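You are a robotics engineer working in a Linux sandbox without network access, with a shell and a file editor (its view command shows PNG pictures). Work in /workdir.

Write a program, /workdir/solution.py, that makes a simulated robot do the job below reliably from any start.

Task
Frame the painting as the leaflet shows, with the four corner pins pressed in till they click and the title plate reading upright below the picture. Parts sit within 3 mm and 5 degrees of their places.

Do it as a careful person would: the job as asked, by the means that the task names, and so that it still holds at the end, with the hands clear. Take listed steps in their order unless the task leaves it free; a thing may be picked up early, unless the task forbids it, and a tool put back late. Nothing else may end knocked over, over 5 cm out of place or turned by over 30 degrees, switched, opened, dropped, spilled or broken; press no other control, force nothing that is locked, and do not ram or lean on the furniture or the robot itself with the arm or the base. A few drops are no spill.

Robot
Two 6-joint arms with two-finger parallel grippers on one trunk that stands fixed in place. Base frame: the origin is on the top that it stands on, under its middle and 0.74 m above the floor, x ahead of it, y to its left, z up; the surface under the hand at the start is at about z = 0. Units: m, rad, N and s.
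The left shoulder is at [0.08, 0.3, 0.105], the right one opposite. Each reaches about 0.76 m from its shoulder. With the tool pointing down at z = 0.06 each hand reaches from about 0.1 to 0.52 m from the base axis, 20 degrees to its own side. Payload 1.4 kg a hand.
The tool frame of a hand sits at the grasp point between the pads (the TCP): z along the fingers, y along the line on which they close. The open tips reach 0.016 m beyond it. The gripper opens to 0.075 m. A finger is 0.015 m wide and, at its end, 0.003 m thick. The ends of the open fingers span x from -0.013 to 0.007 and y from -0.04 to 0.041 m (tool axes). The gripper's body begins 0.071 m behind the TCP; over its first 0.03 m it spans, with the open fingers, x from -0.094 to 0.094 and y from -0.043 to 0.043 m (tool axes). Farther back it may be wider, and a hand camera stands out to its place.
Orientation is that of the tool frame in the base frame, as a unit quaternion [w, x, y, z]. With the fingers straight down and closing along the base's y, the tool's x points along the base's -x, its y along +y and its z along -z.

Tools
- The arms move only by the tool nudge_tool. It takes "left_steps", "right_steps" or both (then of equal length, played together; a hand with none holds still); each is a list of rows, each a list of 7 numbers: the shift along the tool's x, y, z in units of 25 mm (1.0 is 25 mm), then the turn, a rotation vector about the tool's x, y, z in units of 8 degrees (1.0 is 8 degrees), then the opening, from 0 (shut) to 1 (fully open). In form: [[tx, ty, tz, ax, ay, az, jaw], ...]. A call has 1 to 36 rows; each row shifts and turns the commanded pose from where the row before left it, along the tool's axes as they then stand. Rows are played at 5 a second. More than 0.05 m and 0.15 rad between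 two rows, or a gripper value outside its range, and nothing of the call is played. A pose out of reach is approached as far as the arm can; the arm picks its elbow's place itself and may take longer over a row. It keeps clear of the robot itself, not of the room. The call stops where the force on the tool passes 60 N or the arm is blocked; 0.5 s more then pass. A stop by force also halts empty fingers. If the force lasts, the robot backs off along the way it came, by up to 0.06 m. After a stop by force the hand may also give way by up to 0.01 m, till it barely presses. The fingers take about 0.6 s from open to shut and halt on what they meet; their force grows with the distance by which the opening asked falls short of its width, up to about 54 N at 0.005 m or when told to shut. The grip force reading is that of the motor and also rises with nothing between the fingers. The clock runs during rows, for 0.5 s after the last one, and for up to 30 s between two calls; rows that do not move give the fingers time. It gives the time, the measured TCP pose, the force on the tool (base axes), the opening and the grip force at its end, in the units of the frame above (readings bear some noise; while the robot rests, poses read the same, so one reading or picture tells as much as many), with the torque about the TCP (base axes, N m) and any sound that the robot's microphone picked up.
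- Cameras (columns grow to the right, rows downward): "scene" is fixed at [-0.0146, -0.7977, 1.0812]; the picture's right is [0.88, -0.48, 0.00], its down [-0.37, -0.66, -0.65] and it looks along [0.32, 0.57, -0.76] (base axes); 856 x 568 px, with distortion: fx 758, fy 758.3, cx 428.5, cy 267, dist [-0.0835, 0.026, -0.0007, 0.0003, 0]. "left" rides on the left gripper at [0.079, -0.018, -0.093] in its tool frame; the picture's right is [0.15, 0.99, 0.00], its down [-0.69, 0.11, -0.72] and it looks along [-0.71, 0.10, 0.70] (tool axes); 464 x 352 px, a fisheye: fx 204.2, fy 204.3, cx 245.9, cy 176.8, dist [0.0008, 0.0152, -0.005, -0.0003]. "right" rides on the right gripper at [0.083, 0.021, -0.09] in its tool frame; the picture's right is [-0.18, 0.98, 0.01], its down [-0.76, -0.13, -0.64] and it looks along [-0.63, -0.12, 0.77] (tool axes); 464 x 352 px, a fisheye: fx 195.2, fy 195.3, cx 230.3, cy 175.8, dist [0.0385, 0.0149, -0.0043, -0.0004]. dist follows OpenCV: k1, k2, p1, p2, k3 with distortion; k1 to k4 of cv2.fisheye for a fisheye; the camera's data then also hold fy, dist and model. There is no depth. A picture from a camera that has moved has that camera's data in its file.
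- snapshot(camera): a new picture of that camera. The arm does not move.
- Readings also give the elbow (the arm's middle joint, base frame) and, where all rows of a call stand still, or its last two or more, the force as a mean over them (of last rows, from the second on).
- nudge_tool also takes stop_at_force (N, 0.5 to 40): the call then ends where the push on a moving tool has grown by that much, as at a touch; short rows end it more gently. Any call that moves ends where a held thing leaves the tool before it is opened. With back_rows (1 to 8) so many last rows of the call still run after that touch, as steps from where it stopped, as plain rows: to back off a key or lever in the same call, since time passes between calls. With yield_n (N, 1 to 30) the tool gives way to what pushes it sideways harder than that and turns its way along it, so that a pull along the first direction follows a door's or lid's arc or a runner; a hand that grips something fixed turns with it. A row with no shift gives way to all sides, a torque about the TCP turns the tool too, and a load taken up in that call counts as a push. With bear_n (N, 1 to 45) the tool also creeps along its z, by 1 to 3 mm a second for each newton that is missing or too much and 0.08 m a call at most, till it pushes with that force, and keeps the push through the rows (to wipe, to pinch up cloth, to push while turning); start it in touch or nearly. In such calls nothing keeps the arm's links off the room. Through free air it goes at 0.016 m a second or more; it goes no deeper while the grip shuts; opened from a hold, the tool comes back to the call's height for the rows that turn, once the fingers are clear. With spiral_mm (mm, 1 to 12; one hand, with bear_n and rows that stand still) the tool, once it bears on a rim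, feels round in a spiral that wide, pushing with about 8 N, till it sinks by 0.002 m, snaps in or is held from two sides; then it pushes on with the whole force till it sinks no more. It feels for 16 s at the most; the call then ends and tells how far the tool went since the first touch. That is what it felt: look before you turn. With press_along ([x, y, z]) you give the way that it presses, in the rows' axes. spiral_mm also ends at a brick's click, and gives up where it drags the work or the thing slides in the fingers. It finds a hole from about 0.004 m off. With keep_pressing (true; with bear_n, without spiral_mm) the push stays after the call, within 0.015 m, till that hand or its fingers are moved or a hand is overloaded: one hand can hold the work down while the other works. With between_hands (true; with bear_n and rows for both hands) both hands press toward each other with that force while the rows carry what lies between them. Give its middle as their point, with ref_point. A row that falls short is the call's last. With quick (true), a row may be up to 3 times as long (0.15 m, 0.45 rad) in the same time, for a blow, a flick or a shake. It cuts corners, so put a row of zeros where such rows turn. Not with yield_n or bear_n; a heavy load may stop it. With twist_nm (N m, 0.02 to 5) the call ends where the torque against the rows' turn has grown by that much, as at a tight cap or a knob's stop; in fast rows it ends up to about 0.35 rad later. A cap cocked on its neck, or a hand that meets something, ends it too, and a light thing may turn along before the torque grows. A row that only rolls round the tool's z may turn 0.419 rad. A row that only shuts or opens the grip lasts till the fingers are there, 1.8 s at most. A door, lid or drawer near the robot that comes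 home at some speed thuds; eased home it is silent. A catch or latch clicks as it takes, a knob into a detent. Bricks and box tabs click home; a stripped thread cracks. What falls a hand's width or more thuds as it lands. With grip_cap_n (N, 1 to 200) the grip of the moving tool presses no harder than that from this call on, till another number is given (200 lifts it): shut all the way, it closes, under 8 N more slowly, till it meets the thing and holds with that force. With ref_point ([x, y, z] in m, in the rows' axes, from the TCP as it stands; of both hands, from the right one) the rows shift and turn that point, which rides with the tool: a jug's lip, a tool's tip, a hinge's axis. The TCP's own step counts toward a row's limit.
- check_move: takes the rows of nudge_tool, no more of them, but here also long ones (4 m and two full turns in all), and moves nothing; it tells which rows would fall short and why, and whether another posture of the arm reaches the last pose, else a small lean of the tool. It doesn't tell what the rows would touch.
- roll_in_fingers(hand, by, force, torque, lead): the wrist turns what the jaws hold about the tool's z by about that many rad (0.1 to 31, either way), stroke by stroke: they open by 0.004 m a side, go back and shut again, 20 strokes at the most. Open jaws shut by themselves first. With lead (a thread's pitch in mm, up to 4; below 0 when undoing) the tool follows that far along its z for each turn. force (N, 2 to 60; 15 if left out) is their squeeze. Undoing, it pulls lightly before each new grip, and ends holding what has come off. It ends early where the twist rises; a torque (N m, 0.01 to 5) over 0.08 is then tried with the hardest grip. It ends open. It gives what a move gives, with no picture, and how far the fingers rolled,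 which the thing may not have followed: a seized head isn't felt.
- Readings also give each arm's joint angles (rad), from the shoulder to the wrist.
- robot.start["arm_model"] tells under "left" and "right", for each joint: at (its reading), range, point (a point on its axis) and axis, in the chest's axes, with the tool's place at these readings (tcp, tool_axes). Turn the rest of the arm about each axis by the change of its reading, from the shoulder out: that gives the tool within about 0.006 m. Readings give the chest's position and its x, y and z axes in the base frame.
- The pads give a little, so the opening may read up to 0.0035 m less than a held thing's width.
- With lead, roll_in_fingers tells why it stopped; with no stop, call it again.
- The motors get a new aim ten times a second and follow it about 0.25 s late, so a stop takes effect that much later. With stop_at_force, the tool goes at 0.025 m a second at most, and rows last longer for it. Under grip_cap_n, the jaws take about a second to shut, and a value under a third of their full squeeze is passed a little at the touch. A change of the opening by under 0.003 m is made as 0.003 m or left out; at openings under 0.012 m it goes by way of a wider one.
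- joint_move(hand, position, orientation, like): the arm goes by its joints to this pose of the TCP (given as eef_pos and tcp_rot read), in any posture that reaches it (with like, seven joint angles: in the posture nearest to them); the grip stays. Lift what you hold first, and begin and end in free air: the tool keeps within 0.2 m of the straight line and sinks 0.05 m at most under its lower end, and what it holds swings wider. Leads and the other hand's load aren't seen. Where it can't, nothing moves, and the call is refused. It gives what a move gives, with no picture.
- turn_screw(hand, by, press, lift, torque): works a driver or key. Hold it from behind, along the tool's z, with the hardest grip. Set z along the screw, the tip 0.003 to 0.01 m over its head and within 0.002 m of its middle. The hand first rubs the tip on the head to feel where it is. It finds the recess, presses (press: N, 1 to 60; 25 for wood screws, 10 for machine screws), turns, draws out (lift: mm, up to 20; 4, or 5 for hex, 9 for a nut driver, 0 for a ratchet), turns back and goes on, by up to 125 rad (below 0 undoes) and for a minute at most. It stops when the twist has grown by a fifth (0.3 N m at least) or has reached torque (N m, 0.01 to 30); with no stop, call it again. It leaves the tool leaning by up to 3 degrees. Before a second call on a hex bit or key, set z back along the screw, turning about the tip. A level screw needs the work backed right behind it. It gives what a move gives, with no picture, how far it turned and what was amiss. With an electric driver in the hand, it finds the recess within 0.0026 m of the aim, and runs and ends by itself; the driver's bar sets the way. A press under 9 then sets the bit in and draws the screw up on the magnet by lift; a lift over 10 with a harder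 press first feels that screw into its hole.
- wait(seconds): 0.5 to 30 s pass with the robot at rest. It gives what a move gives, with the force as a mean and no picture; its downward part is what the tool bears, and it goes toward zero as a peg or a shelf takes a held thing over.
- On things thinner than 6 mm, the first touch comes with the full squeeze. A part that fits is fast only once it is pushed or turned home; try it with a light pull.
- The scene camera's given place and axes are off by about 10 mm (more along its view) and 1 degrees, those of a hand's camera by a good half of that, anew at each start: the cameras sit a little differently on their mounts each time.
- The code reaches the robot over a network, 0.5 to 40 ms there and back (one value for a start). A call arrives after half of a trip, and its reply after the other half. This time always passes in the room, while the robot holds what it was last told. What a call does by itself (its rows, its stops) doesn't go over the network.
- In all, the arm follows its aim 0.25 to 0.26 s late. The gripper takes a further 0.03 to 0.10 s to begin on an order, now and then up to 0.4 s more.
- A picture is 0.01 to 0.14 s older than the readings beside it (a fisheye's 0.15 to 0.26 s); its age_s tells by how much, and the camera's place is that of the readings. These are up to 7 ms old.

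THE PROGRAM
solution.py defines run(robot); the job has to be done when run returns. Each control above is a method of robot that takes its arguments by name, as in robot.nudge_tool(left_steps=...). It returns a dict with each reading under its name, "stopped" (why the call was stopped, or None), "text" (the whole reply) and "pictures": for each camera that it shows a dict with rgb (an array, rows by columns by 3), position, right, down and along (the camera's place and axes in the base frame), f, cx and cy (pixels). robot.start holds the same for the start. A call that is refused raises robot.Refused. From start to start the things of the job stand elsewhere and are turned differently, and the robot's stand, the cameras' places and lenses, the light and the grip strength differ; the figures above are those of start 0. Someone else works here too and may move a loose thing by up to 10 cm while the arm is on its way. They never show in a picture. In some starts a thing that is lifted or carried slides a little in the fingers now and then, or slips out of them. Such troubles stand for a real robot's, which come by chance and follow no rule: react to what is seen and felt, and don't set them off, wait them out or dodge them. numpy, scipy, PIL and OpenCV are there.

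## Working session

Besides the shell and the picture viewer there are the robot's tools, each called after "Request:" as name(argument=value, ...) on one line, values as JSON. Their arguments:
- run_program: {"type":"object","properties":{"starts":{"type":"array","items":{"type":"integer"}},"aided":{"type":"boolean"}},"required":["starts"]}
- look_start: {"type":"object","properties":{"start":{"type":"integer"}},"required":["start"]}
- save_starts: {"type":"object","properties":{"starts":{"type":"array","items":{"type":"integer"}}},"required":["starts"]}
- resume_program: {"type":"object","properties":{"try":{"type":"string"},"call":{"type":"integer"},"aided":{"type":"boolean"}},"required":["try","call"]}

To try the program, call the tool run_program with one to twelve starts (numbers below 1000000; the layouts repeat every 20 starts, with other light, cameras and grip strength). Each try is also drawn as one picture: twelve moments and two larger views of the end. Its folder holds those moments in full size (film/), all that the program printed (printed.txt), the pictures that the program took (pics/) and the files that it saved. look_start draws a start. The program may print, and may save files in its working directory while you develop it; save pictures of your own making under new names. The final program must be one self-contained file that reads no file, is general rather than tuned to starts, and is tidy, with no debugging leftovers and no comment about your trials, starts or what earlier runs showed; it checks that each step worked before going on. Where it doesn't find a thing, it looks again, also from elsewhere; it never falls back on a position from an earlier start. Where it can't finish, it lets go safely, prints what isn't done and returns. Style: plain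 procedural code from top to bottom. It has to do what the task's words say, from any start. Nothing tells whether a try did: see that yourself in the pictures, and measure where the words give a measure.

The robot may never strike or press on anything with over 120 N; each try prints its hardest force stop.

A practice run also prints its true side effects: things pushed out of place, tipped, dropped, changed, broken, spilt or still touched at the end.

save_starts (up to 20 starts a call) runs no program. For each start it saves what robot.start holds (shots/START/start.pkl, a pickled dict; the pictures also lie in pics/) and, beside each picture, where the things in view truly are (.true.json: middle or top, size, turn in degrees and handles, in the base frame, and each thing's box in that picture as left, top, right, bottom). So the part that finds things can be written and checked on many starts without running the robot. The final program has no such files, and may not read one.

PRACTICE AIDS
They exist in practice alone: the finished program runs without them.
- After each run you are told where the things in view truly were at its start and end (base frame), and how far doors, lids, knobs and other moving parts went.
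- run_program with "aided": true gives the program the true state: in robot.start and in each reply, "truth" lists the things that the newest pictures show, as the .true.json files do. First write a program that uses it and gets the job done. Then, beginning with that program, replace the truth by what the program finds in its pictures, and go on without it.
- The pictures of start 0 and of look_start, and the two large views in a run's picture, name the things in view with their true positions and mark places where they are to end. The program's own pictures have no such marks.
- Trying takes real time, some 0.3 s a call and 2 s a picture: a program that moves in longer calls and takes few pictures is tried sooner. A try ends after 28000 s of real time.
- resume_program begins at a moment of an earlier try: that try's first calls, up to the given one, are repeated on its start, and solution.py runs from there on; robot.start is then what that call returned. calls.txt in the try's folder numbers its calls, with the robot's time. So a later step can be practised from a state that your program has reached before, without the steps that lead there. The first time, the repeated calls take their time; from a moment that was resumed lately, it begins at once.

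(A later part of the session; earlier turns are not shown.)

```bash
cd /workdir && wc -l src/* && cat src/00_head.py src/20_room.py src/30_motion.py
```

```text
    40 src/00_head.py
   172 src/10_geometry.py
   109 src/20_room.py
   157 src/30_motion.py
   255 src/40_vision.py
   146 src/50_painting.py
   133 src/55_calibrate.py
   139 src/58_parts.py
    91 src/59_holes.py
   150 src/60_survey.py
   130 src/62_looks.py
   162 src/70_grasps.py
   238 src/72_handling.py
   185 src/80_rails.py
   221 src/84_pins.py
    49 src/90_run.py
  2377 total
"""Frame the painting: long rails, short rails, four corner pins, then the title plate."""
import math
from functools import lru_cache
from itertools import product
from types import SimpleNamespace

import cv2
import numpy as np
from scipy.spatial.distance import cdist
from scipy.spatial.transform import Rotation

DEG = np.pi / 180
UP = np.array([0.0, 0.0, 1.0])
DOWN = np.diag([-1.0, 1.0, -1.0, 1.0])
FULL_OPENING = 0.075


# The kit's sizes at scale 1 (m); the scale is measured. Heights count from the top of the painting's mount.
KIT = [("long rail", "long", 2), ("short rail", "short", 2), ("title plate", "plate", 1), ("corner pin", "pin", 4)]
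CANVAS = np.array([0.119, 0.089])
CANVAS_TOP = 0.0038
MOUNT = np.array([0.142, 0.112])
CORNER = np.array([0.132, 0.102])
BOARD = np.array([0.438, 0.164])
BOARD_TOP, TABLE_TOP = -0.009, -0.013
HOLE_RADIUS = 0.0035
SIGNS = [(-1, -1), (1, -1), (1, 1), (-1, 1)]
RAIL_HALF, RAIL_HEIGHT, NOTCH_HALF, OVERHANG, INLAY = 0.012, 0.018, 0.0125, 0.028, 0.0086
HEAD = [(0.0081, 0.0), (0.0081, 0.0098), (0.0063, 0.0129)]
SHAFT = [(0.0026, 0.0), (0.0026, -0.0212), (0.0015, -0.0224)]
PLATE, TITLE = np.array([0.035, 0.008, 0.008]), "FAR TREES"
PEG, PEG_PLACE, PEG_HOLE = [(0.0022, 0.0), (0.0022, -0.008), (0.0015, -0.009)], 0.024, 0.0027
FIXTURES = [((-0.142, -0.112, -0.02), (0.142, 0.112, 0.0)), ((-0.119, -0.089, -0.02), (0.119, 0.089, CANVAS_TOP)),
            ((-0.424, -0.012, -0.02), (-0.35, 0.012, 0.005)), ((0.3585, -0.115, -0.02), (0.3875, 0.115, 0.02))]
HOLDER_HOLES = np.array([(0.373, y, 0.0195) for y in (-0.09, -0.03, 0.03, 0.09)])
# A finger's sections: distance behind the tip, near and far edge along the hand's x, thickness.
FINGERTIP_AS_SEEN = [(0.001, 0.0062, -0.0047, 0.0026), (0.031, 0.007, -0.029, 0.0076)]
FINGER_SECTIONS = [(0.0, 0.005, -0.005, 0.003), (0.003, 0.007, -0.008, 0.003), (0.008, 0.007, -0.012, 0.005),
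                   (0.014, 0.007, -0.017, 0.006), (0.022, 0.007, -0.023, 0.008), (0.034, 0.007, -0.033, 0.012),
                   (0.05, 0.007, -0.05, 0.019), (0.07, 0.007, -0.085, 0.025), (0.085, 0.007, -0.093, 0.025)]
# ---------------------------------------------------------------- keeping clear of things

def block(pose, low, high):
    """An obstacle: a box between two corners given in the pose's frame."""
    low, high = np.array(low, float), np.array(high, float)
    return inv(pose @ frame((low + high) / 2)), (high - low) / 2


def distance_to(obstacle, points):
    over = np.abs(put(obstacle[0], points)) - obstacle[1]
    return norm(np.maximum(over, 0)) + np.minimum(over.max(-1), 0)


def gap(balls, obstacles):
    """The least room between balls (x, y, z, radius) and obstacles."""
    return min([(distance_to(o, balls[:, :3]) - balls[:, 3]).min() for o in obstacles], default=1.0)


def moved(pose, balls):
    return np.c_[put(pose, balls[:, :3]), balls[:, 3]]


@lru_cache
def hand_balls(opening):
    """Fingers and gripper body as balls in the hand's frame, whose origin lies between the fingertips."""
    balls = []
    for back, near, far, thick in FINGER_SECTIONS:
        for x, side in product(np.linspace(near - thick / 2, far + thick / 2, 4), (-1, 1)):
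            balls.append([x, side * (opening + thick) / 2, -max(back, thick / 2, -1.1 * x), thick / 2])
    balls += [[x, y, -0.105, 0.014] for x in (-0.005, -0.043, -0.081) for y in (-0.03, 0.0, 0.03)]
    balls += [[-0.044, 0, -back, 0.032] for back in (0.13, 0.17)]
    return np.array(balls)


def hand_shape(arm, opening):
    camera = put(arm.mount, (0, 0, -0.016))
    stalk = np.linspace(camera, [-0.044, 0, -0.135], 5)[1:4]
    return np.vstack([hand_balls(round(opening, 3)), np.c_[stalk, [0.008] * 3], np.r_[camera, 0.017]])


def link_balls(arm, joints):
    shoulder, elbow, pitch, wrist = put(arm.stand, links_of(arm, joints + arm.offset))
    motor = wrist + 0.045 * rot([0, 0, joints[0]]) @ rot([0, joints[1:4].sum(), 0])[:, 0]
    centres = np.vstack([np.linspace(shoulder, elbow, 6), np.linspace(elbow, pitch, 6)[1:], wrist, motor])
    return np.c_[centres, np.full(len(centres), 0.04)]


def leaflet(job):
    return block(job.site @ frame((0, 0.17, TABLE_TOP)) @ turn(x=-35 * DEG), (-0.211, 0, 0), (0.211, 0.025, 0.33))


def furniture(job):
    """What stands about and has to be given a wide berth: leaflet, wall, shelves, the robot's mast and the arms' feet."""
    things = [leaflet(job),
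              block(flat(*job.site[:3, 3], -np.pi / 2), (-2, 0.37, -1), (2, 1, 1)),
              block(job.site, (-1, -0.3, -1), (-0.62, 1, 1)),
              block(frame(), (-0.2, -0.085, -0.1), (0.085, 0.085, 0.9))]
    return things + [block(frame(arm.base), (-0.085, -0.075, -0.2), (0.077, 0.075, 0.02)) for arm in job.arms]


def fixtures(job):
    """The painting and the two holder blocks on the board."""
    return [block(pose, np.multiply(low, job.scale), np.multiply(high, job.scale))
            for pose, (low, high) in zip([job.painting] * 2 + [job.board] * 2, FIXTURES)]


def floors(job):
    return [block(job.board, np.r_[-BOARD, -0.1] * job.scale, np.r_[BOARD, BOARD_TOP] * job.scale),
            block(job.board, (-2, -2, -0.5), (2, 2, TABLE_TOP * job.scale))]


def clutter(job, but=None):
    """Fixtures, a margin over the canvas, and all parts that lie somewhere."""
    lying = [part for part in job.parts if part is not but and part.pose is not None and part.grip is None]
    canvas = block(job.painting, np.r_[-CANVAS, 0] * job.scale, np.r_[CANVAS, CANVAS_TOP + 0.0018] * job.scale)
    return fixtures(job) + [canvas] + [block(part.pose, low * job.scale, high * job.scale)
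                                       for part in lying for low, high in part.boxes]


def part_balls(job, part):
    """A part as balls in its own frame."""
    balls = []
    for low, high in part.boxes:
        radius = np.sort(high - low)[1] / 2
        inset = np.minimum(radius, (high - low) / 2)
        count = 2 + int(norm(high - low - 2 * inset) / max(radius, 0.006))
        balls += [[*centre, radius] for centre in np.linspace(low + inset, high - inset, count)]
    return np.array(balls) * job.scale


def other(job, arm):
    return job.arms[arm is job.arms[0]]


def elbow_room(job, arm, joints, opening, load=None, alone=False):
    """The room that the arm and its load have from the furniture and from the robot itself."""
    shape = hand_shape(arm, opening) if load is None else np.vstack([hand_shape(arm, opening), load])
    hand, links = moved(hand_of(arm, joints), shape), link_balls(arm, joints)
    mate = other(job, arm)
    theirs = np.vstack([link_balls(mate, mate.joints), moved(hand_now(mate), hand_shape(mate, mate.jaw)[::-3])])
    mine = np.vstack([hand, links[4:]])
    apart = [(cdist(a[:, :3], b[:, :3]) - a[:, 3, None] - b[:, 3]).min() for a, b in ((mine, theirs), (hand, links[:6]))]
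    return min(gap(mine, furniture(job)), 1.0 if alone else apart[0] - 0.015, apart[1] - 0.022)


def load_of(job, arm):
    return None if arm.held is None else moved(arm.held.grip, part_balls(job, arm.held))


# ---------------------------------------------------------------- moving

SETTLING_ROWS = 2


class Trouble(Exception):
    """A step did not work out."""


def hand_now(arm):
    return hand_of(arm, arm.joints)


def take_readings(job, reply):
    job.time = reply["time_s"]
    job.clicks += any(sound in str(reply.get("heard")) for sound in ("snap", "click"))
    for arm in job.arms:
        arm.joints = arm.zero + arm.sense * np.array(reply[arm.name + "_joint angles"])[USED_JOINTS]
        arm.opening = reply[arm.name + "_opening"]
        arm.force = np.array(reply.get(arm.name + "_mean force", reply[arm.name + "_wrist_force"]))


def play(job, arm, path, jaw=None, **options):
    """Command a list of postures, one a row, and let the arm come to rest. Returns the reply, with "cut" set if it ended early."""
    arm.jaw = min(max(arm.jaw if jaw is None else jaw, 0.0), FULL_OPENING)
    rows = []
    for joints in [*path] + [path[-1]] * SETTLING_ROWS:
        goal = tool_of(arm, joints)
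        shift, spin = (goal - arm.aim)[:3, 3], rotvec(inv(arm.aim) @ goal)
        count = 1 + int(max(norm(shift) / 0.045, norm(spin) / 0.14))
        for i in range(count):
            axes = arm.aim[:3, :3] @ rot(spin * i / count)
            rows.append(np.r_[shift @ axes / count / 0.025, spin / count / (8 * DEG), arm.jaw / FULL_OPENING].tolist())
        arm.aim = goal
    for first in range(0, len(rows), 36):
        reply = job.robot.nudge_tool(**{arm.name + "_steps": rows[first:first + 36]}, **options)
        take_readings(job, reply)
        reply["cut"] = bool(reply["stopped"]) or "out of reach" in reply["text"]
        if reply["cut"] or "bear_n" in options:
            arm.aim = tool_of(arm, arm.joints)
            break
    return reply


def aimed(arm):
    return joints_of(arm, arm.aim)


def set_jaw(job, arm, opening, **options):
    play(job, arm, [aimed(arm)], opening, **options)


def pause(job, arm, seconds):
    play(job, arm, [aimed(arm)] * max(1, round(5 * seconds) - 5))


def line(arm, start, goal, step=0.012):
    """Postures along a straight line between two poses of the hand."""
    spin = rotvec(inv(start) @ goal)
    count = 1 + int(max(norm((goal - start)[:3, 3]), 0.15 * norm(spin)) / step)
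    return [joints_for(arm, frame(start[:3, 3] * (1 - t) + goal[:3, 3] * t, start[:3, :3] @ rot(spin * t)))
            for t in np.linspace(0, 1, count + 1)[1:]]


def glide(job, arm, goal, step=0.012, **options):
    """Move the hand in a straight line from where it truly is, allowing for the lag by which it trails its command."""
    lag = aimed(arm) - arm.joints
    return play(job, arm, [joints + lag for joints in line(arm, hand_now(arm), goal, step)], **options)


def shift(job, arm, by, step=0.012, **options):
    """Move the hand's command by a vector without turning it."""
    start = hand_of(arm, aimed(arm))
    return play(job, arm, line(arm, start, frame(by) @ start, step), **options)


def steer(job, arm, point, target, tolerance, tries):
    """Bring a point of the hand to a target in free air, by the readings. Tells whether it got there."""
    for attempt in range(tries + 1):
        miss = target - put(hand_now(arm), point)
        if norm(miss * [1, 1, 0.7]) < tolerance:
            return True
        if attempt == tries or attempt and arm.force[2] > 12:
            return False
        shift(job, arm, miss * (0.5 if attempt else 0.8), 0.006)


def swing(arm, start, goal, arch):
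    """Postures eased from one to another, with the shoulder lifting the hand by an arch on the way."""
    a, b = tool_of(arm, start), tool_of(arm, goal)
    turning = max(norm(rotvec(inv(a) @ b)), np.abs(goal - start).max(), 2 * arch)
    count = 2 + int(max(norm((a - b)[:3, 3]) / 0.028, turning / 0.09))
    t = (1 - np.cos(np.linspace(0, np.pi, count + 1)[1:, None])) / 2
    path = start + (goal - start) * t
    path[:, 1] -= arch * 2 * np.sqrt(t * (1 - t))[:, 0]
    return list(np.clip(path, arm.low + 0.02, arm.high - 0.02))


def is_free(job, arm, path):
    """Whether a path keeps a safe distance from everything; near its ends, as much as they do."""
    load, things = load_of(job, arm), clutter(job) + floors(job)
    opening = max(arm.jaw, arm.opening)
    shape = hand_shape(arm, opening) if load is None else np.vstack([hand_shape(arm, opening), load])

    def room(joints):
        return np.array([gap(moved(hand_of(arm, joints), shape), things), elbow_room(job, arm, joints, opening, load)])

    ends = [(joints, room(joints) - 0.004) for joints in (path[0], path[-1])]
    return all((room(joints) >= np.min([[0.025] * 2] + [had + 0.03 * np.abs(joints - end).max() for end, had in ends], axis=0)).all()
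               for joints in path[2::4] + path[::4] + path[1::2])


def posture(arm, bearing, radius, height, lean=0.0, roll=0.0):
    """Joints that put the fingertips at a bearing and radius from the arm's foot, leaning outward."""
    return joints_for(arm, flat(*arm.base[:2], height, bearing) @ frame((radius, 0, 0)) @ turn(y=-lean) @ turn(z=roll) @ DOWN)


def find_way(job, arm, goal):
    """A path through free air to a posture, or None."""
    start = aimed(arm)
    for attempt in range(150):
        stops = [start, goal]
        for share in ([], [0.5], [0.0, 1.0])[(attempt > 3) + (attempt > 50)]:
            near = start + (goal - start) * share
            via = posture(arm, near[0], *job.dice.uniform([0.25, 0.1, 0.1], [0.42, 0.18, 0.4]), near[5])
            stops.insert(-1, np.clip(via + job.dice.normal(size=6) * [0.25, 0, 0, 0, 0.2, 0.6], arm.low + 0.05, arm.high - 0.05))
        path = [joints for a, b in zip(stops, stops[1:]) for joints in swing(arm, a, b, 0.1 * (attempt % 4))]
        if is_free(job, arm, [start] + path):
            return path + [goal]
    return None


def follow(job, arm, path, jaw=None):
    """Go along a path. The fingers close on the way, or open at its end as far as there is room."""
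    if path is None:
        raise Trouble(f"the {arm.name} arm has no free way")
    jaw = arm.jaw if jaw is None else jaw
    reply = play(job, arm, path, min(jaw, arm.jaw))
    if reply["cut"]:
        if not reply["stopped"]:
            arm.snags.append(path[-1])
        raise Trouble(f"the {arm.name} arm was held up: {reply['stopped'] or 'out of reach'}")
    for opening in np.arange(jaw, arm.jaw + 0.003, -0.01):
        if elbow_room(job, arm, arm.joints, opening, alone=True) > 0:
            return set_jaw(job, arm, opening)


def travel(job, arm, goal, jaw=None):
    follow(job, arm, find_way(job, arm, goal), jaw)


def park(job, arm):
    goal = posture(arm, arm.side * 25 * DEG, 0.27, 0.16, 0.25)
    if np.abs(goal - arm.joints).max() > 0.05:
        travel(job, arm, goal)
```

```bash
cd /workdir && cat src/84_pins.py src/90_run.py
```

```text
# ---------------------------------------------------------------- pins and plate

def sockets(job, part, pose):
    """The holes that take the part's shaft or pegs when it sits at a pose, their radius, and how far those stand out."""
    places, radius, length = ([0], HOLE_RADIUS, -SHAFT[-1][1]) if part.kind == "pin" else ([-PEG_PLACE, PEG_PLACE], PEG_HOLE, -PEG[-1][1])
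    return put(pose, np.outer(places, (job.scale, 0, 0))), radius * job.scale, length * job.scale


def crosswise(eye, target, views):
    """How nearly an eye looks at a target from the side, for the view to which it stands most across."""
    ways = unit((np.array([eye] + [view.pose[:3, 3] for view in views]) - target) * [1, 1, 0.3])
    return np.abs(np.cross(ways[0], ways)[:, 2]).max()


def watch(job, arm, seat, views):
    """Place the other hand's camera to see the held part over its seat from a new side. Returns its view or None."""
    holes, _, length = sockets(job, arm.held, job.painting @ seat)
    points = [hole + UP * np.linspace(0, length * 0.6 + 0.008, 8)[:, None] for hole in holes]
    points = np.vstack([holes.mean(0)] + points + [put(job.painting, job.spots[:2 * len(holes)] * job.scale)])

    def liking(eye, target):
        return crosswise(eye, target, views) - 1.5 * abs(from_above(eye, target) - 0.5)

    return go_and_look(job, other(job, arm), points, 0.13, liking, 0.035, 2.2)


def tie_to_holes(job, arm, seat, view):
    """Correct a view's pose by the holes under the held part. Tells whether it shows any."""
    holes, radius, _ = sockets(job, arm.held, job.painting @ seat)
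    known = anchor(job, view)
    local = inv(hand_now(arm) @ arm.held.grip)
    holes = [hole for hole in holes if not hidden(put(local, view.pose[:3, 3]), put(local, rim(hole, radius)[:, :3]), arm.held.boxes[:1] * job.scale).any()]
    found = [find_hole([view], frame(hole), radius, (0.004, 0.004, 0.002)) + (hole,) for hole in holes]
    errors = [hole - place for place, seen, hole in found if seen]
    say("    view", view.arm.name, known, (np.array(errors) * 1000).round(1).tolist(), (put(inv(job.painting @ frame(seat[:3, 3])), view.pose[:3, 3]) * 100).round(), end="")  #DEBUG
    if errors:
        view.pose = frame(np.mean(errors, axis=0)) @ view.pose
    return bool(errors)


def sight(job, arm, seat):
    """Measure from two sides how the held part stands over the holes of its seat, and note that in its grip. Tells whether it was seen."""
    part, views, own = arm.held, [], look(job, arm.name)
    for attempt in range(4):
        view = watch(job, arm, seat, views) if attempt else own
        if view is not None and tie_to_holes(job, arm, seat, view):
            views.append(view)
            if crosswise(view.pose[:3, 3], hand_now(arm)[:3, 3], views) > 0.6:
                break
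    else:
        views += [own] * all(view is not own for view in views)
    guess = hand_now(arm) @ part.grip
    pivot = frame(guess[:3, 3], hand_now(arm)[:3, :3])
    pose, score = locate(job, part, views, guess, pivot, (2.5, 2, 2.5, 1, 5, 1.5), 10)
    say("  sight", round(score, 2), mm(inv(job.painting @ seat) @ pose), "change", mm(inv(pivot) @ pose @ inv(guess) @ pivot))  #DEBUG
    if score > 0.4:
        part.grip = inv(hand_now(arm)) @ pose
    keep("sight", job, part, views)  #DEBUG
    return score > 0.4


def askew(job, arm, seat):
    """How far the held part is turned from its seat, in units of what its holes put up with."""
    leeway = (3, 3, 360) if arm.held.kind == "pin" else (3, 1.5, 0.7)
    return norm(rotvec(inv(job.painting @ seat) @ hand_now(arm) @ arm.held.grip) / DEG / leeway)


def ease_off(job, arm, lag):
    """Stop pressing: command where the arm is, plus the lag that it had in free air. A bent arm springs back, and needs that again."""
    for again in range(3):
        if not again or arm.force[2] > 7:
            play(job, arm, np.linspace(aimed(arm), arm.joints + lag, 5)[1:])


def dip(job, arm, seat):
    """Ease the held part's shaft or pegs down into their holes till they meet something. Returns how deep they got."""
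    _, _, length = sockets(job, arm.held, seat)
    tip, hole = put(arm.held.grip, -UP * length), put(job.painting, seat[:3, 3])
    for step in range(14):
        miss = hole - put(hand_now(arm), tip)
        if miss[2] > -0.003 and norm(miss[:2]) < 0.0004 + 0.00004 * step:
            break
        shift(job, arm, np.r_[0.7 * miss[:2], np.clip(0.6 * (miss[2] + 0.002), -0.002, 0.002)], 0.003)
    say("  dip", step, (miss @ job.painting[:3, :3] * -1000).round(1), round(askew(job, arm, seat), 1), round(arm.force[2]), end=" ->")  #DEBUG
    lag, free, depth = aimed(arm) - arm.joints, arm.force[2], 0.0
    for _ in range(10):
        shift(job, arm, np.r_[0.5 * miss[:2], -0.0025], 0.0015)
        miss = hole - put(hand_now(arm), tip)
        say((miss @ job.painting[:3, :3] * -1000).round(1), round(arm.force[2]), end="")  #DEBUG
        depth = max(depth, miss[2])
        if norm(miss[:2]) > 0.0025 or arm.force[2] > free + 4.5 or depth > min(length + 0.002, 0.011):
            break
    truth(job, "", (arm.held.kind,))  #DEBUG
    ease_off(job, arm, lag)
    return depth


def insert(job, arm, seat):
    """Bring the held part's shaft or pegs into their holes with no force, and let go. seat is in the painting's frame."""
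    part = arm.held
    _, _, length = sockets(job, part, seat)
    bring(job, arm, raised(seat, length - 0.012))
    poised = job.painting @ raised(seat, length + 0.009)
    lower(job, arm, poised @ inv(part.grip), 0.002)
    for attempt in range(10):
        still_held(arm)
        if not (sight(job, arm, seat) or sight(job, arm, seat)):
            raise Trouble(f"the {part.name} has shifted in the fingers")
        far_off = askew(job, arm, seat) > 2.5
        for _ in range(2):
            if askew(job, arm, seat) > 1:
                glide(job, arm, poised @ inv(part.grip), 0.004)
        if far_off and attempt % 2 == 0:
            continue
        depth = dip(job, arm, seat)
        if depth > 0.006:
            part.seat, part.squared = seat, hand_now(arm)[:3, 1] @ job.painting[:3, :3]
            let_go(job, arm)
            rise(job, arm)
            truth(job, "", (part.kind,))  #DEBUG
            return
        shift(job, arm, UP * (0.01 + depth), 0.004)
        steer(job, arm, part.grip[:3, 3], poised[:3, 3], 0.003, 3)
    raise Trouble(f"the {part.name} does not go into its hole")


def press(job, part, width, force):
    """Press a part down in its seat till it clicks or up to a force.

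    With a width it is gripped, across the way that it was last gripped, and set straight; else shut fingertips push on its top.
    """
    def spot():
        return frame(put(part.pose, UP * (0.0055 if width else part.points[:, 2].max() + 0.003)), job.painting[:3, :3])

    hands = [turn(z=yaw * DEG) @ turn(y=lean * DEG) @ DOWN @ frame((width / 10 or 0.0035 * np.tanh(lean / 8), 0, 0))
             for yaw, lean in product(range(0, 360, 15), range(-35, 36, 5))]
    holds = [SimpleNamespace(arm=arm, hand=hand, width=width, cost=6 * norm(hand[:2, 2]) + 2 * abs(hand[:3, 1] @ part.squared))
             for arm, hand in product(job.arms, hands)]
    options = easiest(job, holds, [spot()], things_near(job, part, part.pose))
    if not options:
        raise Trouble(f"no hand can press on the {part.name}")
    arm, hand = options[0][1].arm, options[0][1].hand
    view = hover(job, arm, spot() @ hand, 0.05)
    follow_painting(job, view)
    pose, score = locate(job, part, [view], part.pose, job.painting @ raised(part.seat, -0.004), (0.4, 0.4, 3, 8, 8, 0.5), 14)
    keep("press", job, part, view)  #DEBUG
    part.pose, part.squared = pose if score > 0.45 else part.pose, hand[:3, 1]
    hand = spot() @ hand
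    set_jaw(job, arm, 2.2 * width)
    lower(job, arm, hand)
    lag, clicks = aimed(arm) - arm.joints, job.clicks
    set_jaw(job, arm, 0.0)
    there, aside = abs(arm.opening - width) < 0.004, (job.painting @ part.seat - spot())[:3, 3] * [1, 1, 0]
    say("  press", arm.name, round(score, 2), mm(inv(job.painting @ frame(part.seat[:3, 3])) @ pose), hand[:3, 2].round(2), arm.opening, end="")  #DEBUG
    if there and width and norm(aside) > 0.002:
        shift(job, arm, aside, 0.0015)
    for _ in range(18):
        if there and job.clicks == clicks and arm.force[2] < force:
            shift(job, arm, -0.004 * UP, 0.002)
            say(((hand_now(arm) - hand)[:3, 3] @ job.painting[:3, :3] * 1000).round().astype(int), round(arm.force[2]), end="")  #DEBUG
    ease_off(job, arm, lag)
    set_jaw(job, arm, 1.8 * width)
    rise(job, arm)
    truth(job, "", (part.kind,))  #DEBUG


def see_pin(job, part):
    """Look from two sides how a pin sits in its hole. Returns its pose in its seat's frame, or None where it is not there."""
    views = views_of_painting(job, sockets(job, part, raised(job.painting @ part.seat, 0.008))[0], 0.15)
    seat = job.painting @ part.seat
    fits = [locate(job, part, views, raised(seat, height), raised(seat, -0.004), (1.2, 1.2, 3, 5, 5, 1), 12) for height in (0, 0.006, 0.012, 0.018)]
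    part.pose, score = max(fits, key=lambda found: found[1])
    say("  seat", part.name, round(score, 2), mm(inv(seat) @ part.pose)); keep("seat", job, part, views)  #DEBUG
    return inv(seat) @ part.pose if score > 0.45 else None


def set_pin(job, sign):
    """Put a pin into a corner's hole and press it in till it clicks."""
    seat = frame(np.r_[sign * CORNER, RAIL_HEIGHT] * job.scale)
    pins = [part for part in job.parts if part.kind == "pin" and not part.done]
    if all(part.seat is None for part in pins):
        arm, goal = fetch(job, pins, lambda part: alike(part, raised(seat, 0.009)))
        job.clicks = 0
        insert(job, arm, raised(goal, -0.009))
    part = next(part for part in pins if part.seat is not None)
    part.pose, straight = job.painting @ raised(seat, 0.011), False
    for force in (28, 35, 45, 45, 45):
        if not job.clicks:
            press(job, part, 0.0 if straight else 2 * HEAD[0][0] * job.scale, force)
        off = frame() if job.clicks else see_pin(job, part)
        if off is None:
            part.pose = part.seat = None
            raise Trouble(f"a {part.name} is not in its hole")
        if job.clicks or straight and force > 40 and off[2, 3] < 0.0012:
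            part.pose, part.done = job.painting @ seat, True
            return
        straight = off[2, 3] < (0.002 if straight else 0.011) and norm(off[:2, 3]) < 0.0025
    raise Trouble(f"a {part.name} does not click in")


def set_plate(job):
    """Put the title plate upright into the bottom rail's holes and see that it sits flat."""
    seat = flat(0, -CORNER[1] * job.scale, RAIL_HEIGHT * job.scale, 0)
    part = next(part for part in job.parts if part.kind == "plate")
    if part.seat is None:
        arm, _ = fetch(job, [part], lambda part: [raised(seat, 0.001)])
        insert(job, arm, seat)
    for force in (12, 20, 35, 0):
        views = views_of_painting(job, sockets(job, part, raised(job.painting @ seat, 0.008))[0], 0.15)
        off = title_shift(job, job.painting @ seat, views)
        say("  plate", off); keep("seat", job, part, views)  #DEBUG
        if off is not None and norm(off[:2]) < 0.003:
            part.pose, part.done = job.painting @ seat @ frame(off), off[2] < 0.002
            if part.done:
                return
            if force:
                press(job, part, 0.0, force)
    part.seat = None
    raise Trouble(f"the {part.name} does not sit upright in its holes")


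# ---------------------------------------------------------------- the job

def persist(job, step, *arguments):
    """Do a step, and where it goes wrong lay down what is held and begin it again."""
    for tries_left in range(8, -1, -1):
        try:
            empty_hands(job)
            return step(job, *arguments)
        except Trouble as trouble:
            say("TROUBLE", trouble)  #DEBUG
            if not tries_left:
                raise
        finally:  #DEBUG
            mark(job, step.__name__)  #DEBUG


def withdraw(job):
    """Take both hands, open, clear of the work."""
    for arm in job.arms:
        park(job, arm)
        set_jaw(job, arm, FULL_OPENING)


def frame_painting(job):
    find_painting(job)
    persist(job, calibrate)
    persist(job, find_all, job.parts, 1)
    covered = any(within(put(inv(job.painting) @ part.pose, part.points), MOUNT).any() for part in job.parts if part.pose is not None)
    persist(job, clear_the_way, np.inf)
    if covered:
        persist(job, calibrate)
    persist(job, build_frame, *persist(job, sort_long_rails))
    for sign in sorted(SIGNS):
        persist(job, set_pin, sign)
    persist(job, set_plate)


def run(robot):
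    job = make_job(robot)
    try:
        frame_painting(job)
    except (Trouble, robot.Refused) as trouble:
        print(f"Stopped because {trouble}. Not in place: {', '.join(part.name for part in job.parts if not part.done)}.")
    try:
        persist(job, withdraw)
    except (Trouble, robot.Refused) as trouble:
        print(f"The hands are not clear because {trouble}.")
```

```bash
cd /workdir && cat src/62_looks.py src/72_handling.py
```

```text
def find_all(job, parts, rounds=4):
    """Look round, ever more widely, till all the parts are found. In the end, one of them will do."""
    missing = [part for part in parts if part.pose is None]
    sides = job.arms[1:] if all(part.kind == "pin" for part in missing) else job.arms[::-1]
    searches = [(sides, NEAR), (sides, FAR), (job.arms, NEAR), (job.arms, FAR)]
    for arms, patches in searches[:rounds]:
        if any(part.pose is None for part in parts):
            find_parts(job, look_round(job, arms, patches), missing)
    if rounds == len(searches) and all(part.pose is None for part in parts):
        raise Trouble(f"the {parts[0].name} was not found")


def refind(job, part, view, any_way_up):
    """Refine a part's pose in a fresh view, or search the view for it where it has moved. Tells whether it was found."""
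    slanting, grazing = on_the_frame(job, part, part.pose), 1 - from_above(view.pose[:3, 3], part.pose[:3, 3])
    if part.is_rail:
        leeway = (5, 5, 4, 10, 2, 2) if slanting else (5, 5, 1.5, 0.5, 1.5, 4)
    else:
        leeway = (2, 5, 0.8 + 2 * grazing, 0.1, 1, 5) if part.kind == "pin" else (2.5, 2.5, 0.8 + 2 * grazing, 1.5, 2, 3)
    pose, part.score = with_title(job, part, *locate(job, part, [view], part.pose, level_frame(part, part.pose), leeway, 8), view)
    if any_way_up and (slanting or not part.is_rail):
        pose, part.score = max((pose, 0.9 * part.score), identify(job, [view], part, level_frame(part, part.pose)), key=lambda found: found[1])
    keep("again", job, part, view)  #DEBUG
    if part.score < ENOUGH[part.kind] - max(0.12 * (part.seat is not None), 0.3 * grazing * (not part.is_rail)) or is_taken(job, part, pose):
        say("  not at its place", part.name, round(part.score, 2))  #DEBUG
        part.pose, part.seat, part.creep = None, None, np.zeros(3)
        find_parts(job, [view], [part])
        return part.pose is not None
    if part.is_rail and not slanting:
        resting = lying(job, part, level_frame(part, pose), round(math.atan2(pose[2, 1], pose[2, 2]) / (np.pi / 2)) * np.pi / 2)
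        if norm(holes_of(job, part, resting) - holes_of(job, part, pose)).max() < 0.006:
            pose, _ = locate(job, part, [view], resting, level_frame(part, resting), (3, 2, 0.05, 0.05, 0.03, 1), 3)
    part.pose = pose
    return True


def advance(part, time):
    """Put a creeping part where it will be at a time."""
    part.pose, part.time = frame(part.creep * min(time - part.time, 60)) @ part.pose, time


def find_again(job, part, view, any_way_up=False):
    """Bring a part and what it lies next to up to date by the newest view. A pin that has moved is watched to see whether it creeps on."""
    if distance_to(fixtures(job)[0], part.pose[:3, 3]) < 0.06 and in_sight(view, put(job.painting, job.spots * job.scale)).sum() > 100:
        follow_painting(job, view)
    if distance_to(fixtures(job)[-1], part.pose[:3, 3]) < 0.08:
        follow_board(job, view)
    advance(part, job.time)
    expected = part.pose
    if not refind(job, part, view, any_way_up):
        return False
    if part.kind == "pin" and (part.creep.any() or norm((part.pose - expected)[:2, 3]) > 0.006):
        before, then = part.pose, job.time
        pause(job, view.arm, 3)
        view = look(job, view.arm.name)
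        advance(part, job.time)
        if not refind(job, part, view, False):
            return False
        way = (part.pose - before)[:3, 3] * [1, 1, 0]
        part.creep = way / (job.time - then) * (norm(way) > 0.002)
        say("  creep", (way * 1000).round(1), round(job.time - then, 1))  #DEBUG
    return True


def nearer_arm_first(job, point):
    return sorted(job.arms, key=lambda arm: norm(arm.base - point))


def close_look(job, points, distance, liking=from_above, height=0.05):
    """A view of the points by the nearer arm that is free and can take one, or None."""
    for arm in nearer_arm_first(job, points[0]):
        if arm.held is None:
            if other(job, arm).held is None:
                park(job, other(job, arm))
            view = go_and_look(job, arm, points, distance, liking, height)
            if view is not None:
                return view
    return None


def inspect(job, part):
    """Take a close look at a lying part, and at the plate's face. Returns the view if the part was found in it."""
    for _ in range(2):
        advance(part, job.time)
        points = put(part.pose, np.vstack([part.middle, part.points[::5]]) * job.scale)
        facing = unit(1.2 * UP + part.pose[:3, 2] * (part.kind == "plate"))
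        view = close_look(job, points, 0.17 if part.is_rail else 0.15, lambda eye, target: unit(eye - target) @ facing)
        if view is None:
            raise Trouble(f"no camera can get near the {part.name}")
        if not find_again(job, part, view, True):
            return None
        if part.kind != "plate" or ink_on(job, part.pose, view, PLATE[:2]) is not None:
            break
    return view


def views_of_painting(job, marks, distance):
    """Views tied to the canvas that show each of the marks on the frame from two well separated sides."""
    views, rings = [], np.vstack([rim(mark, 0.012, count=12)[:, :3] for mark in marks])
    points = np.vstack([marks.mean(0), rings, put(job.painting, grid(CANVAS * job.scale * 0.7, 0.07).reshape(-1, 3))])

    def liking(eye, target):
        apart = [norm(unit(eye - mark) - unit(view.pose[:3, 3] - mark)) for view in views for mark in marks]
        return 0.5 * min(apart + [0.8]) + min(unit(eye - marks)[:, 2].min(), 0.65)

    for _ in range(4):
        view = close_look(job, points, distance, liking)
        if view is not None and (anchor if views else follow_painting)(job, view):
            views.append(view)
        if np.min(sum(in_sight(view, rings).reshape(len(marks), -1).all(1) for view in views)) >= 2:
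            break
    if not views:
        raise Trouble("the painting is out of sight")
    return views


def sort_long_rails(job):
    """Returns the plain long rail and the one that is drilled for the plate."""
    rails = [part for part in job.parts if part.kind == "long"]
    for part in rails:
        find_all(job, [part])
        view = inspect(job, part)
        if view is None:
            raise Trouble(f"the {part.name} has gone from its place")
        places = grid((0.006, 0.003), 0.001).reshape(-1, 3) + UP * RAIL_HEIGHT * job.scale
        part.drilled = sum(darkness(view, part.pose, places + (x * job.scale, 0, 0), PEG_HOLE) for x in (-PEG_PLACE, PEG_PLACE)).max()
    say("drilled", [round(part.drilled, 2) for part in rails])  #DEBUG
    return sorted(rails, key=lambda part: part.drilled)


# ---------------------------------------------------------------- taking and carrying

def hover(job, arm, hand, jaw=None):
    """Go to just above a pose of the hand, with the other arm out of the way, and take a picture."""
    park(job, other(job, arm))
    travel(job, arm, joints_for(arm, raised(hand, HOVER)), jaw)
    return look(job, arm.name)


def lower(job, arm, hand, tolerance=0.0012):
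    """Come down from above to a pose in free air, correcting on the way."""
    for height in (0.02, 0.008):
        glide(job, arm, raised(hand, height), 0.006)
    steer(job, arm, np.zeros(3), hand[:3, 3], tolerance, 5)


def rise(job, arm, back=(0, 0, 0), height=HOVER):
    """Draw back from a touch, then go straight up."""
    start = frame(back) @ hand_now(arm)
    play(job, arm, [joints_for(arm, start)] * 2 + line(arm, start, raised(start, height + 0.005), 0.006))


def widest_opening(job, part, hold, hand, most=0.026):
    """How far the fingers can open round a part without touching anything else."""
    things = clutter(job, part) + furniture(job)
    for opening in hold.width + np.arange(most, 0.008, -0.003):
        room = min(finger_room(hold.arm, raised(hand, up), opening, things) for up in (0, 0.01, 0.02))
        if room > 0.003 and finger_room(hold.arm, hand, opening, floors(job)) > 0:
            return opening
    return hold.width + 0.008


def take(job, part, move):
    """Pick a part up, after a last look at it from just above. Tells whether it is in the hand."""
    hold, arm = move.hold, move.hold.arm
    planned = move.start @ hold.hand
    pinch = inv(part.pose) @ planned
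    if not find_again(job, part, hover(job, arm, planned, FULL_OPENING)):
        return False
    off = inv(planned) @ part.pose @ pinch
    say("take", part.name, arm.name, "score", round(part.score, 2), mm(off), "cost", round(move.cost, 1), planned[:3, 2].round(2))  #DEBUG
    if norm(off[:3, 3]) > (0.07 if part.creep.any() else 0.009) or norm(rotvec(off)) > 0.2:
        return False
    set_jaw(job, arm, widest_opening(job, part, hold, part.pose @ pinch))
    advance(part, job.time + 10)
    hand, free = part.pose @ pinch, arm.force[2]
    if part.creep.any() and strain(job, hold, hand @ inv(hold.hand), things_near(job, part, hand)) == np.inf:
        return False
    lower(job, arm, raised(hand, -0.0015 * (len(part.missed) % 3)))
    if part.creep.any():
        pause(job, arm, part.time - job.time - 0.5)
    blocked = arm.force[2] > free + 6 and (hand_now(arm) - hand)[2, 3] > 0.002
    say("  down", mm(inv(hand_now(arm)) @ hand), round(arm.force[2] - free), end="")  #DEBUG
    if not blocked:
        set_jaw(job, arm, 0.0)
    off = inv(hand_now(arm)) @ hand
    say("  opening", arm.opening, round(hold.width, 4), mm(off))  #DEBUG
    if blocked or not -0.004 < arm.opening - hold.width < 0.0015:
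        part.missed.append(hold.width)
        set_jaw(job, arm, arm.opening if blocked else max(arm.opening, hold.width) + 0.008)
        rise(job, arm)
        return False
    arm.held, part.hold, part.seat, part.missed, part.creep = part, hold, None, [], np.zeros(3)
    part.grip = frame(off[:3, 3] * [1, 0, 1], rot(rotvec(off) * [0, 1, 0])) @ inv(hold.hand)
    rise(job, arm)
    return True


def still_held(arm):
    part = arm.held
    if arm.opening < 0.003:
        part.pose = part.grip = arm.held = None
        raise Trouble(f"the {part.name} slipped out of the fingers")


def check_grip(job, arm, view):
    """Make sure that the part is still held, and see whether it has slid in the fingers."""
    still_held(arm)
    part, hand = arm.held, view.pose @ inv(arm.mount)
    if part.is_rail:
        pivot, leeway = hand @ frame(axes=part.grip[:3, :3]), (6, 1, 2, 0.2, 2, 0.7)
    else:
        pivot, leeway = hand, (3, 0.7, 1.5, 0.5, 3, 1)
    pose, score = locate(job, part, [view], hand @ part.grip, pivot, leeway, 10)
    if score < 0.55 and not part.is_rail:
        farther = locate(job, part, [view], hand @ part.grip, pivot, (8, 0.7, 4, 0.5, 15, 1), 25)
        pose, score = farther if farther[1] > score + 0.15 else (pose, score)
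    slip = inv(hand) @ pose @ inv(part.grip)
    say("  in hand", round(score, 2), mm(slip), arm.opening)  #DEBUG
    keep("hand", job, part, view)  #DEBUG
    if score > 0.35:
        trust = 1.0 if norm(slip[:3, 3]) > 0.004 or norm(rotvec(slip)) > 2.5 * DEG else 0.4
        part.grip = frame(trust * slip[:3, 3], rot(trust * rotvec(slip))) @ part.grip


def bring(job, arm, goal):
    """Carry the held part to just above a pose given in the painting's frame."""
    for _ in range(3):
        planned = job.painting @ goal @ inv(arm.held.grip)
        view = hover(job, arm, planned)
        follow_painting(job, view)
        check_grip(job, arm, view)
        if norm((job.painting @ goal @ inv(arm.held.grip) - planned)[:3, 3]) < 0.012:
            return view
    raise Trouble("the painting or the part in the hand keeps moving")


def let_go(job, arm, extra=0.01):
    part = arm.held
    part.pose, part.grip, arm.held = hand_now(arm) @ part.grip, None, None
    set_jaw(job, arm, arm.opening + extra)


def lay_down(job, arm, pose):
    """Lay the held part down at a free place."""
    check_grip(job, arm, hover(job, arm, pose @ inv(arm.held.grip)))
    lower(job, arm, raised(pose, 0.001) @ inv(arm.held.grip), 0.002)
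    let_go(job, arm)
    rise(job, arm)


def empty_hands(job):
    """Lay down whatever is held."""
    for arm in job.arms:
        part = arm.held
        if part is not None:
            rise(job, arm, height=0.02)
            hold = SimpleNamespace(arm=arm, hand=inv(part.grip), width=part.hold.width, cost=0.0)
            move = detour(job, part, [(0.0, hold, None), (1.0, part.hold, None)], [])
            if move is None:
                raise Trouble(f"there is no place to lay the {part.name} down")
            lay_down(job, arm, move.goal)


def slide(job, arm, way, target):
    """Move the hand in a direction till it is level with a point, or till something holds it back by a few newtons."""
    for stroke in range(6):
        short = (target - hand_now(arm)[:3, 3]) @ way
        if short > 0.0005:
            shift(job, arm, way * (min(0.7 * short + 0.0005, 0.0025) if stroke else short), 0.0015)


def poke_pose(job, spot, way):
    """The arm whose shut fingertips best push on a spot in a level direction, with its poses before and at the touch."""
    best, things = (np.inf, None, None, None), [thing for thing in clutter(job) + floors(job) if distance_to(thing, spot) < 0.2]
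    for arm, yaw, lean, side in product(job.arms, range(0, 360, 15), range(-40, 41, 10), range(-30, 31, 15)):
        hand = flat(*spot, math.atan2(way[1], way[0]) + yaw * DEG) @ turn(y=lean * DEG) @ turn(x=side * DEG) @ DOWN
        balls = moved(hand, hand_balls(0))
        ahead, height = (balls[:, :3] - spot) @ way + balls[:, 3], balls[:, 2] - spot[2]
        tip, flank = ahead[height < 0.006].max(), ahead[height < 0.016].max()
        hold = SimpleNamespace(arm=arm, hand=frame(-way * (flank + 0.008)) @ hand, width=0.0, cost=400 * (flank - tip))
        cost = strain(job, hold, frame(), things, best[0])
        if cost < best[0]:
            best = cost, arm, hold.hand, frame(-way * (tip + flank) / 2) @ hand
    return best[1:]


def poke(job, spot, way, distance):
    """Push lightly on a spot with the shut fingertips; spot and direction are in the painting's frame. Tells whether a hand could."""
    arm, start, touch = poke_pose(job, put(job.painting, spot), job.painting[:3, :3] @ way)
    if arm is None:
        return False
    start, end = inv(job.painting) @ start, put(inv(job.painting), touch[:3, 3]) + np.multiply(way, distance)
    follow_painting(job, hover(job, arm, job.painting @ start, 0.0))
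    lower(job, arm, job.painting @ start)
    slide(job, arm, job.painting[:3, :3] @ way, put(job.painting, end))
    say("  poke", arm.name, start[:3, 2].round(2), start[:3, 0].round(2), ((put(inv(job.painting), hand_now(arm)[:3, 3]) - end) * 1000).round(1), arm.force)  #DEBUG
    rise(job, arm, job.painting[:3, :3] @ way * -0.006)
    return True


def draw(job, part, way, distance):
    """Move a laid rail sideways with the inside of one finger. The direction is in the painting's frame."""
    holds = [hold for hold in holds_for(job, part) if abs(hold.hand[0, 3]) < 0.08]
    for _, hold, start in ways_to_take(job, part, job.painting @ raised(part.seat, 0.003), holds)[:1]:
        hand = inv(job.painting) @ frame((part.pose - start)[:3, 3] * [1, 1, 0]) @ start @ hold.hand
        follow_painting(job, hover(job, hold.arm, job.painting @ hand, hold.width + 0.014))
        hand, way = job.painting @ hand, job.painting[:3, :3] @ way
        lower(job, hold.arm, hand)
        slide(job, hold.arm, way, hand[:3, 3] + way * (0.007 + distance))
        say("  draw", part.name, hold.arm.name, round(distance, 4), ((hand_now(hold.arm) - hand)[:3, 3] @ job.painting[:3, :3] * 1000).round(1))  #DEBUG
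        rise(job, hold.arm, -0.006 * way)


def jostle(job, part):
    """Push a part that the fingers cannot get round toward more open ground and into easier reach."""
    balls, things = moved(part.pose, part_balls(job, part)), clutter(job, part) + furniture(job)
    part.missed = []

    def cost(stroke):
        after = moved(frame(0.025 * stroke[1]), balls)
        reach = min(norm(after[:, :2].mean(0) - arm.base[:2]) for arm in job.arms)
        return job.dice.uniform(0, 0.005) + max(reach, 0.42) - min(gap(after, things), 0.025)

    strokes = [(ball, rot(UP * angle * DEG)[:, 0]) for ball in balls[::1 + len(balls) // 6] for angle in range(0, 360, 30)]
    for ball, way in sorted(strokes, key=cost):
        spot = np.r_[ball[:2], put(part.pose, part.middle)[2] - 0.003] - way * ball[3]
        track = np.c_[np.linspace(spot - 0.012 * way, spot + 0.022 * way, 9), np.full(9, 0.004)]
        if gap(track, things) > 0.002 and poke(job, put(inv(job.painting), spot), way @ job.painting[:3, :3], 0.025):
            return
    raise Trouble(f"the {part.name} lies where no hand can get at it")


def handiest(job, parts, goals_for):
    """The part that is easiest to bring to one of its goals. Where those found nearby are awkward, the others are looked for afar."""
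    for rounds in (1, 4):
        find_all(job, parts, rounds)
        known = [part for part in parts if part.pose is not None]
        costs = [handiness(job, part, goals_for(part)) + part.tries for part in known]
        if min(costs, default=99) < 20:
            break
    return known[np.argmin(costs)]


def fetch(job, parts, goals_for):
    """Get one of the parts into a hand, held so that it can be put at one of its goals. Returns the arm and that goal.

    goals_for(part) lists the goals in the painting's frame. Where need be, the part is laid down and taken anew.
    """
    part, detours = None, 0
    for attempt in range(10):
        if attempt % 3 == 0 or part.pose is None:
            part = handiest(job, parts, goals_for)
        part.tries += 1
        if not inspect(job, part):
            continue
        move, last = next_move(job, part, [job.painting @ goal for goal in goals_for(part)], detours)
        say("plan", part.name, put(inv(job.board), part.pose[:3, 3]).round(3), move and (round(move.cost, 1), last))  #DEBUG
        if move is None or len(part.missed) > 3:
            jostle(job, part)
        elif take(job, part, move):
            if last:
                return move.hold.arm, inv(job.painting) @ move.goal
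            lay_down(job, move.hold.arm, move.goal)
            detours += 1
    raise Trouble(f"the {parts[0].name} could not be picked up")
```

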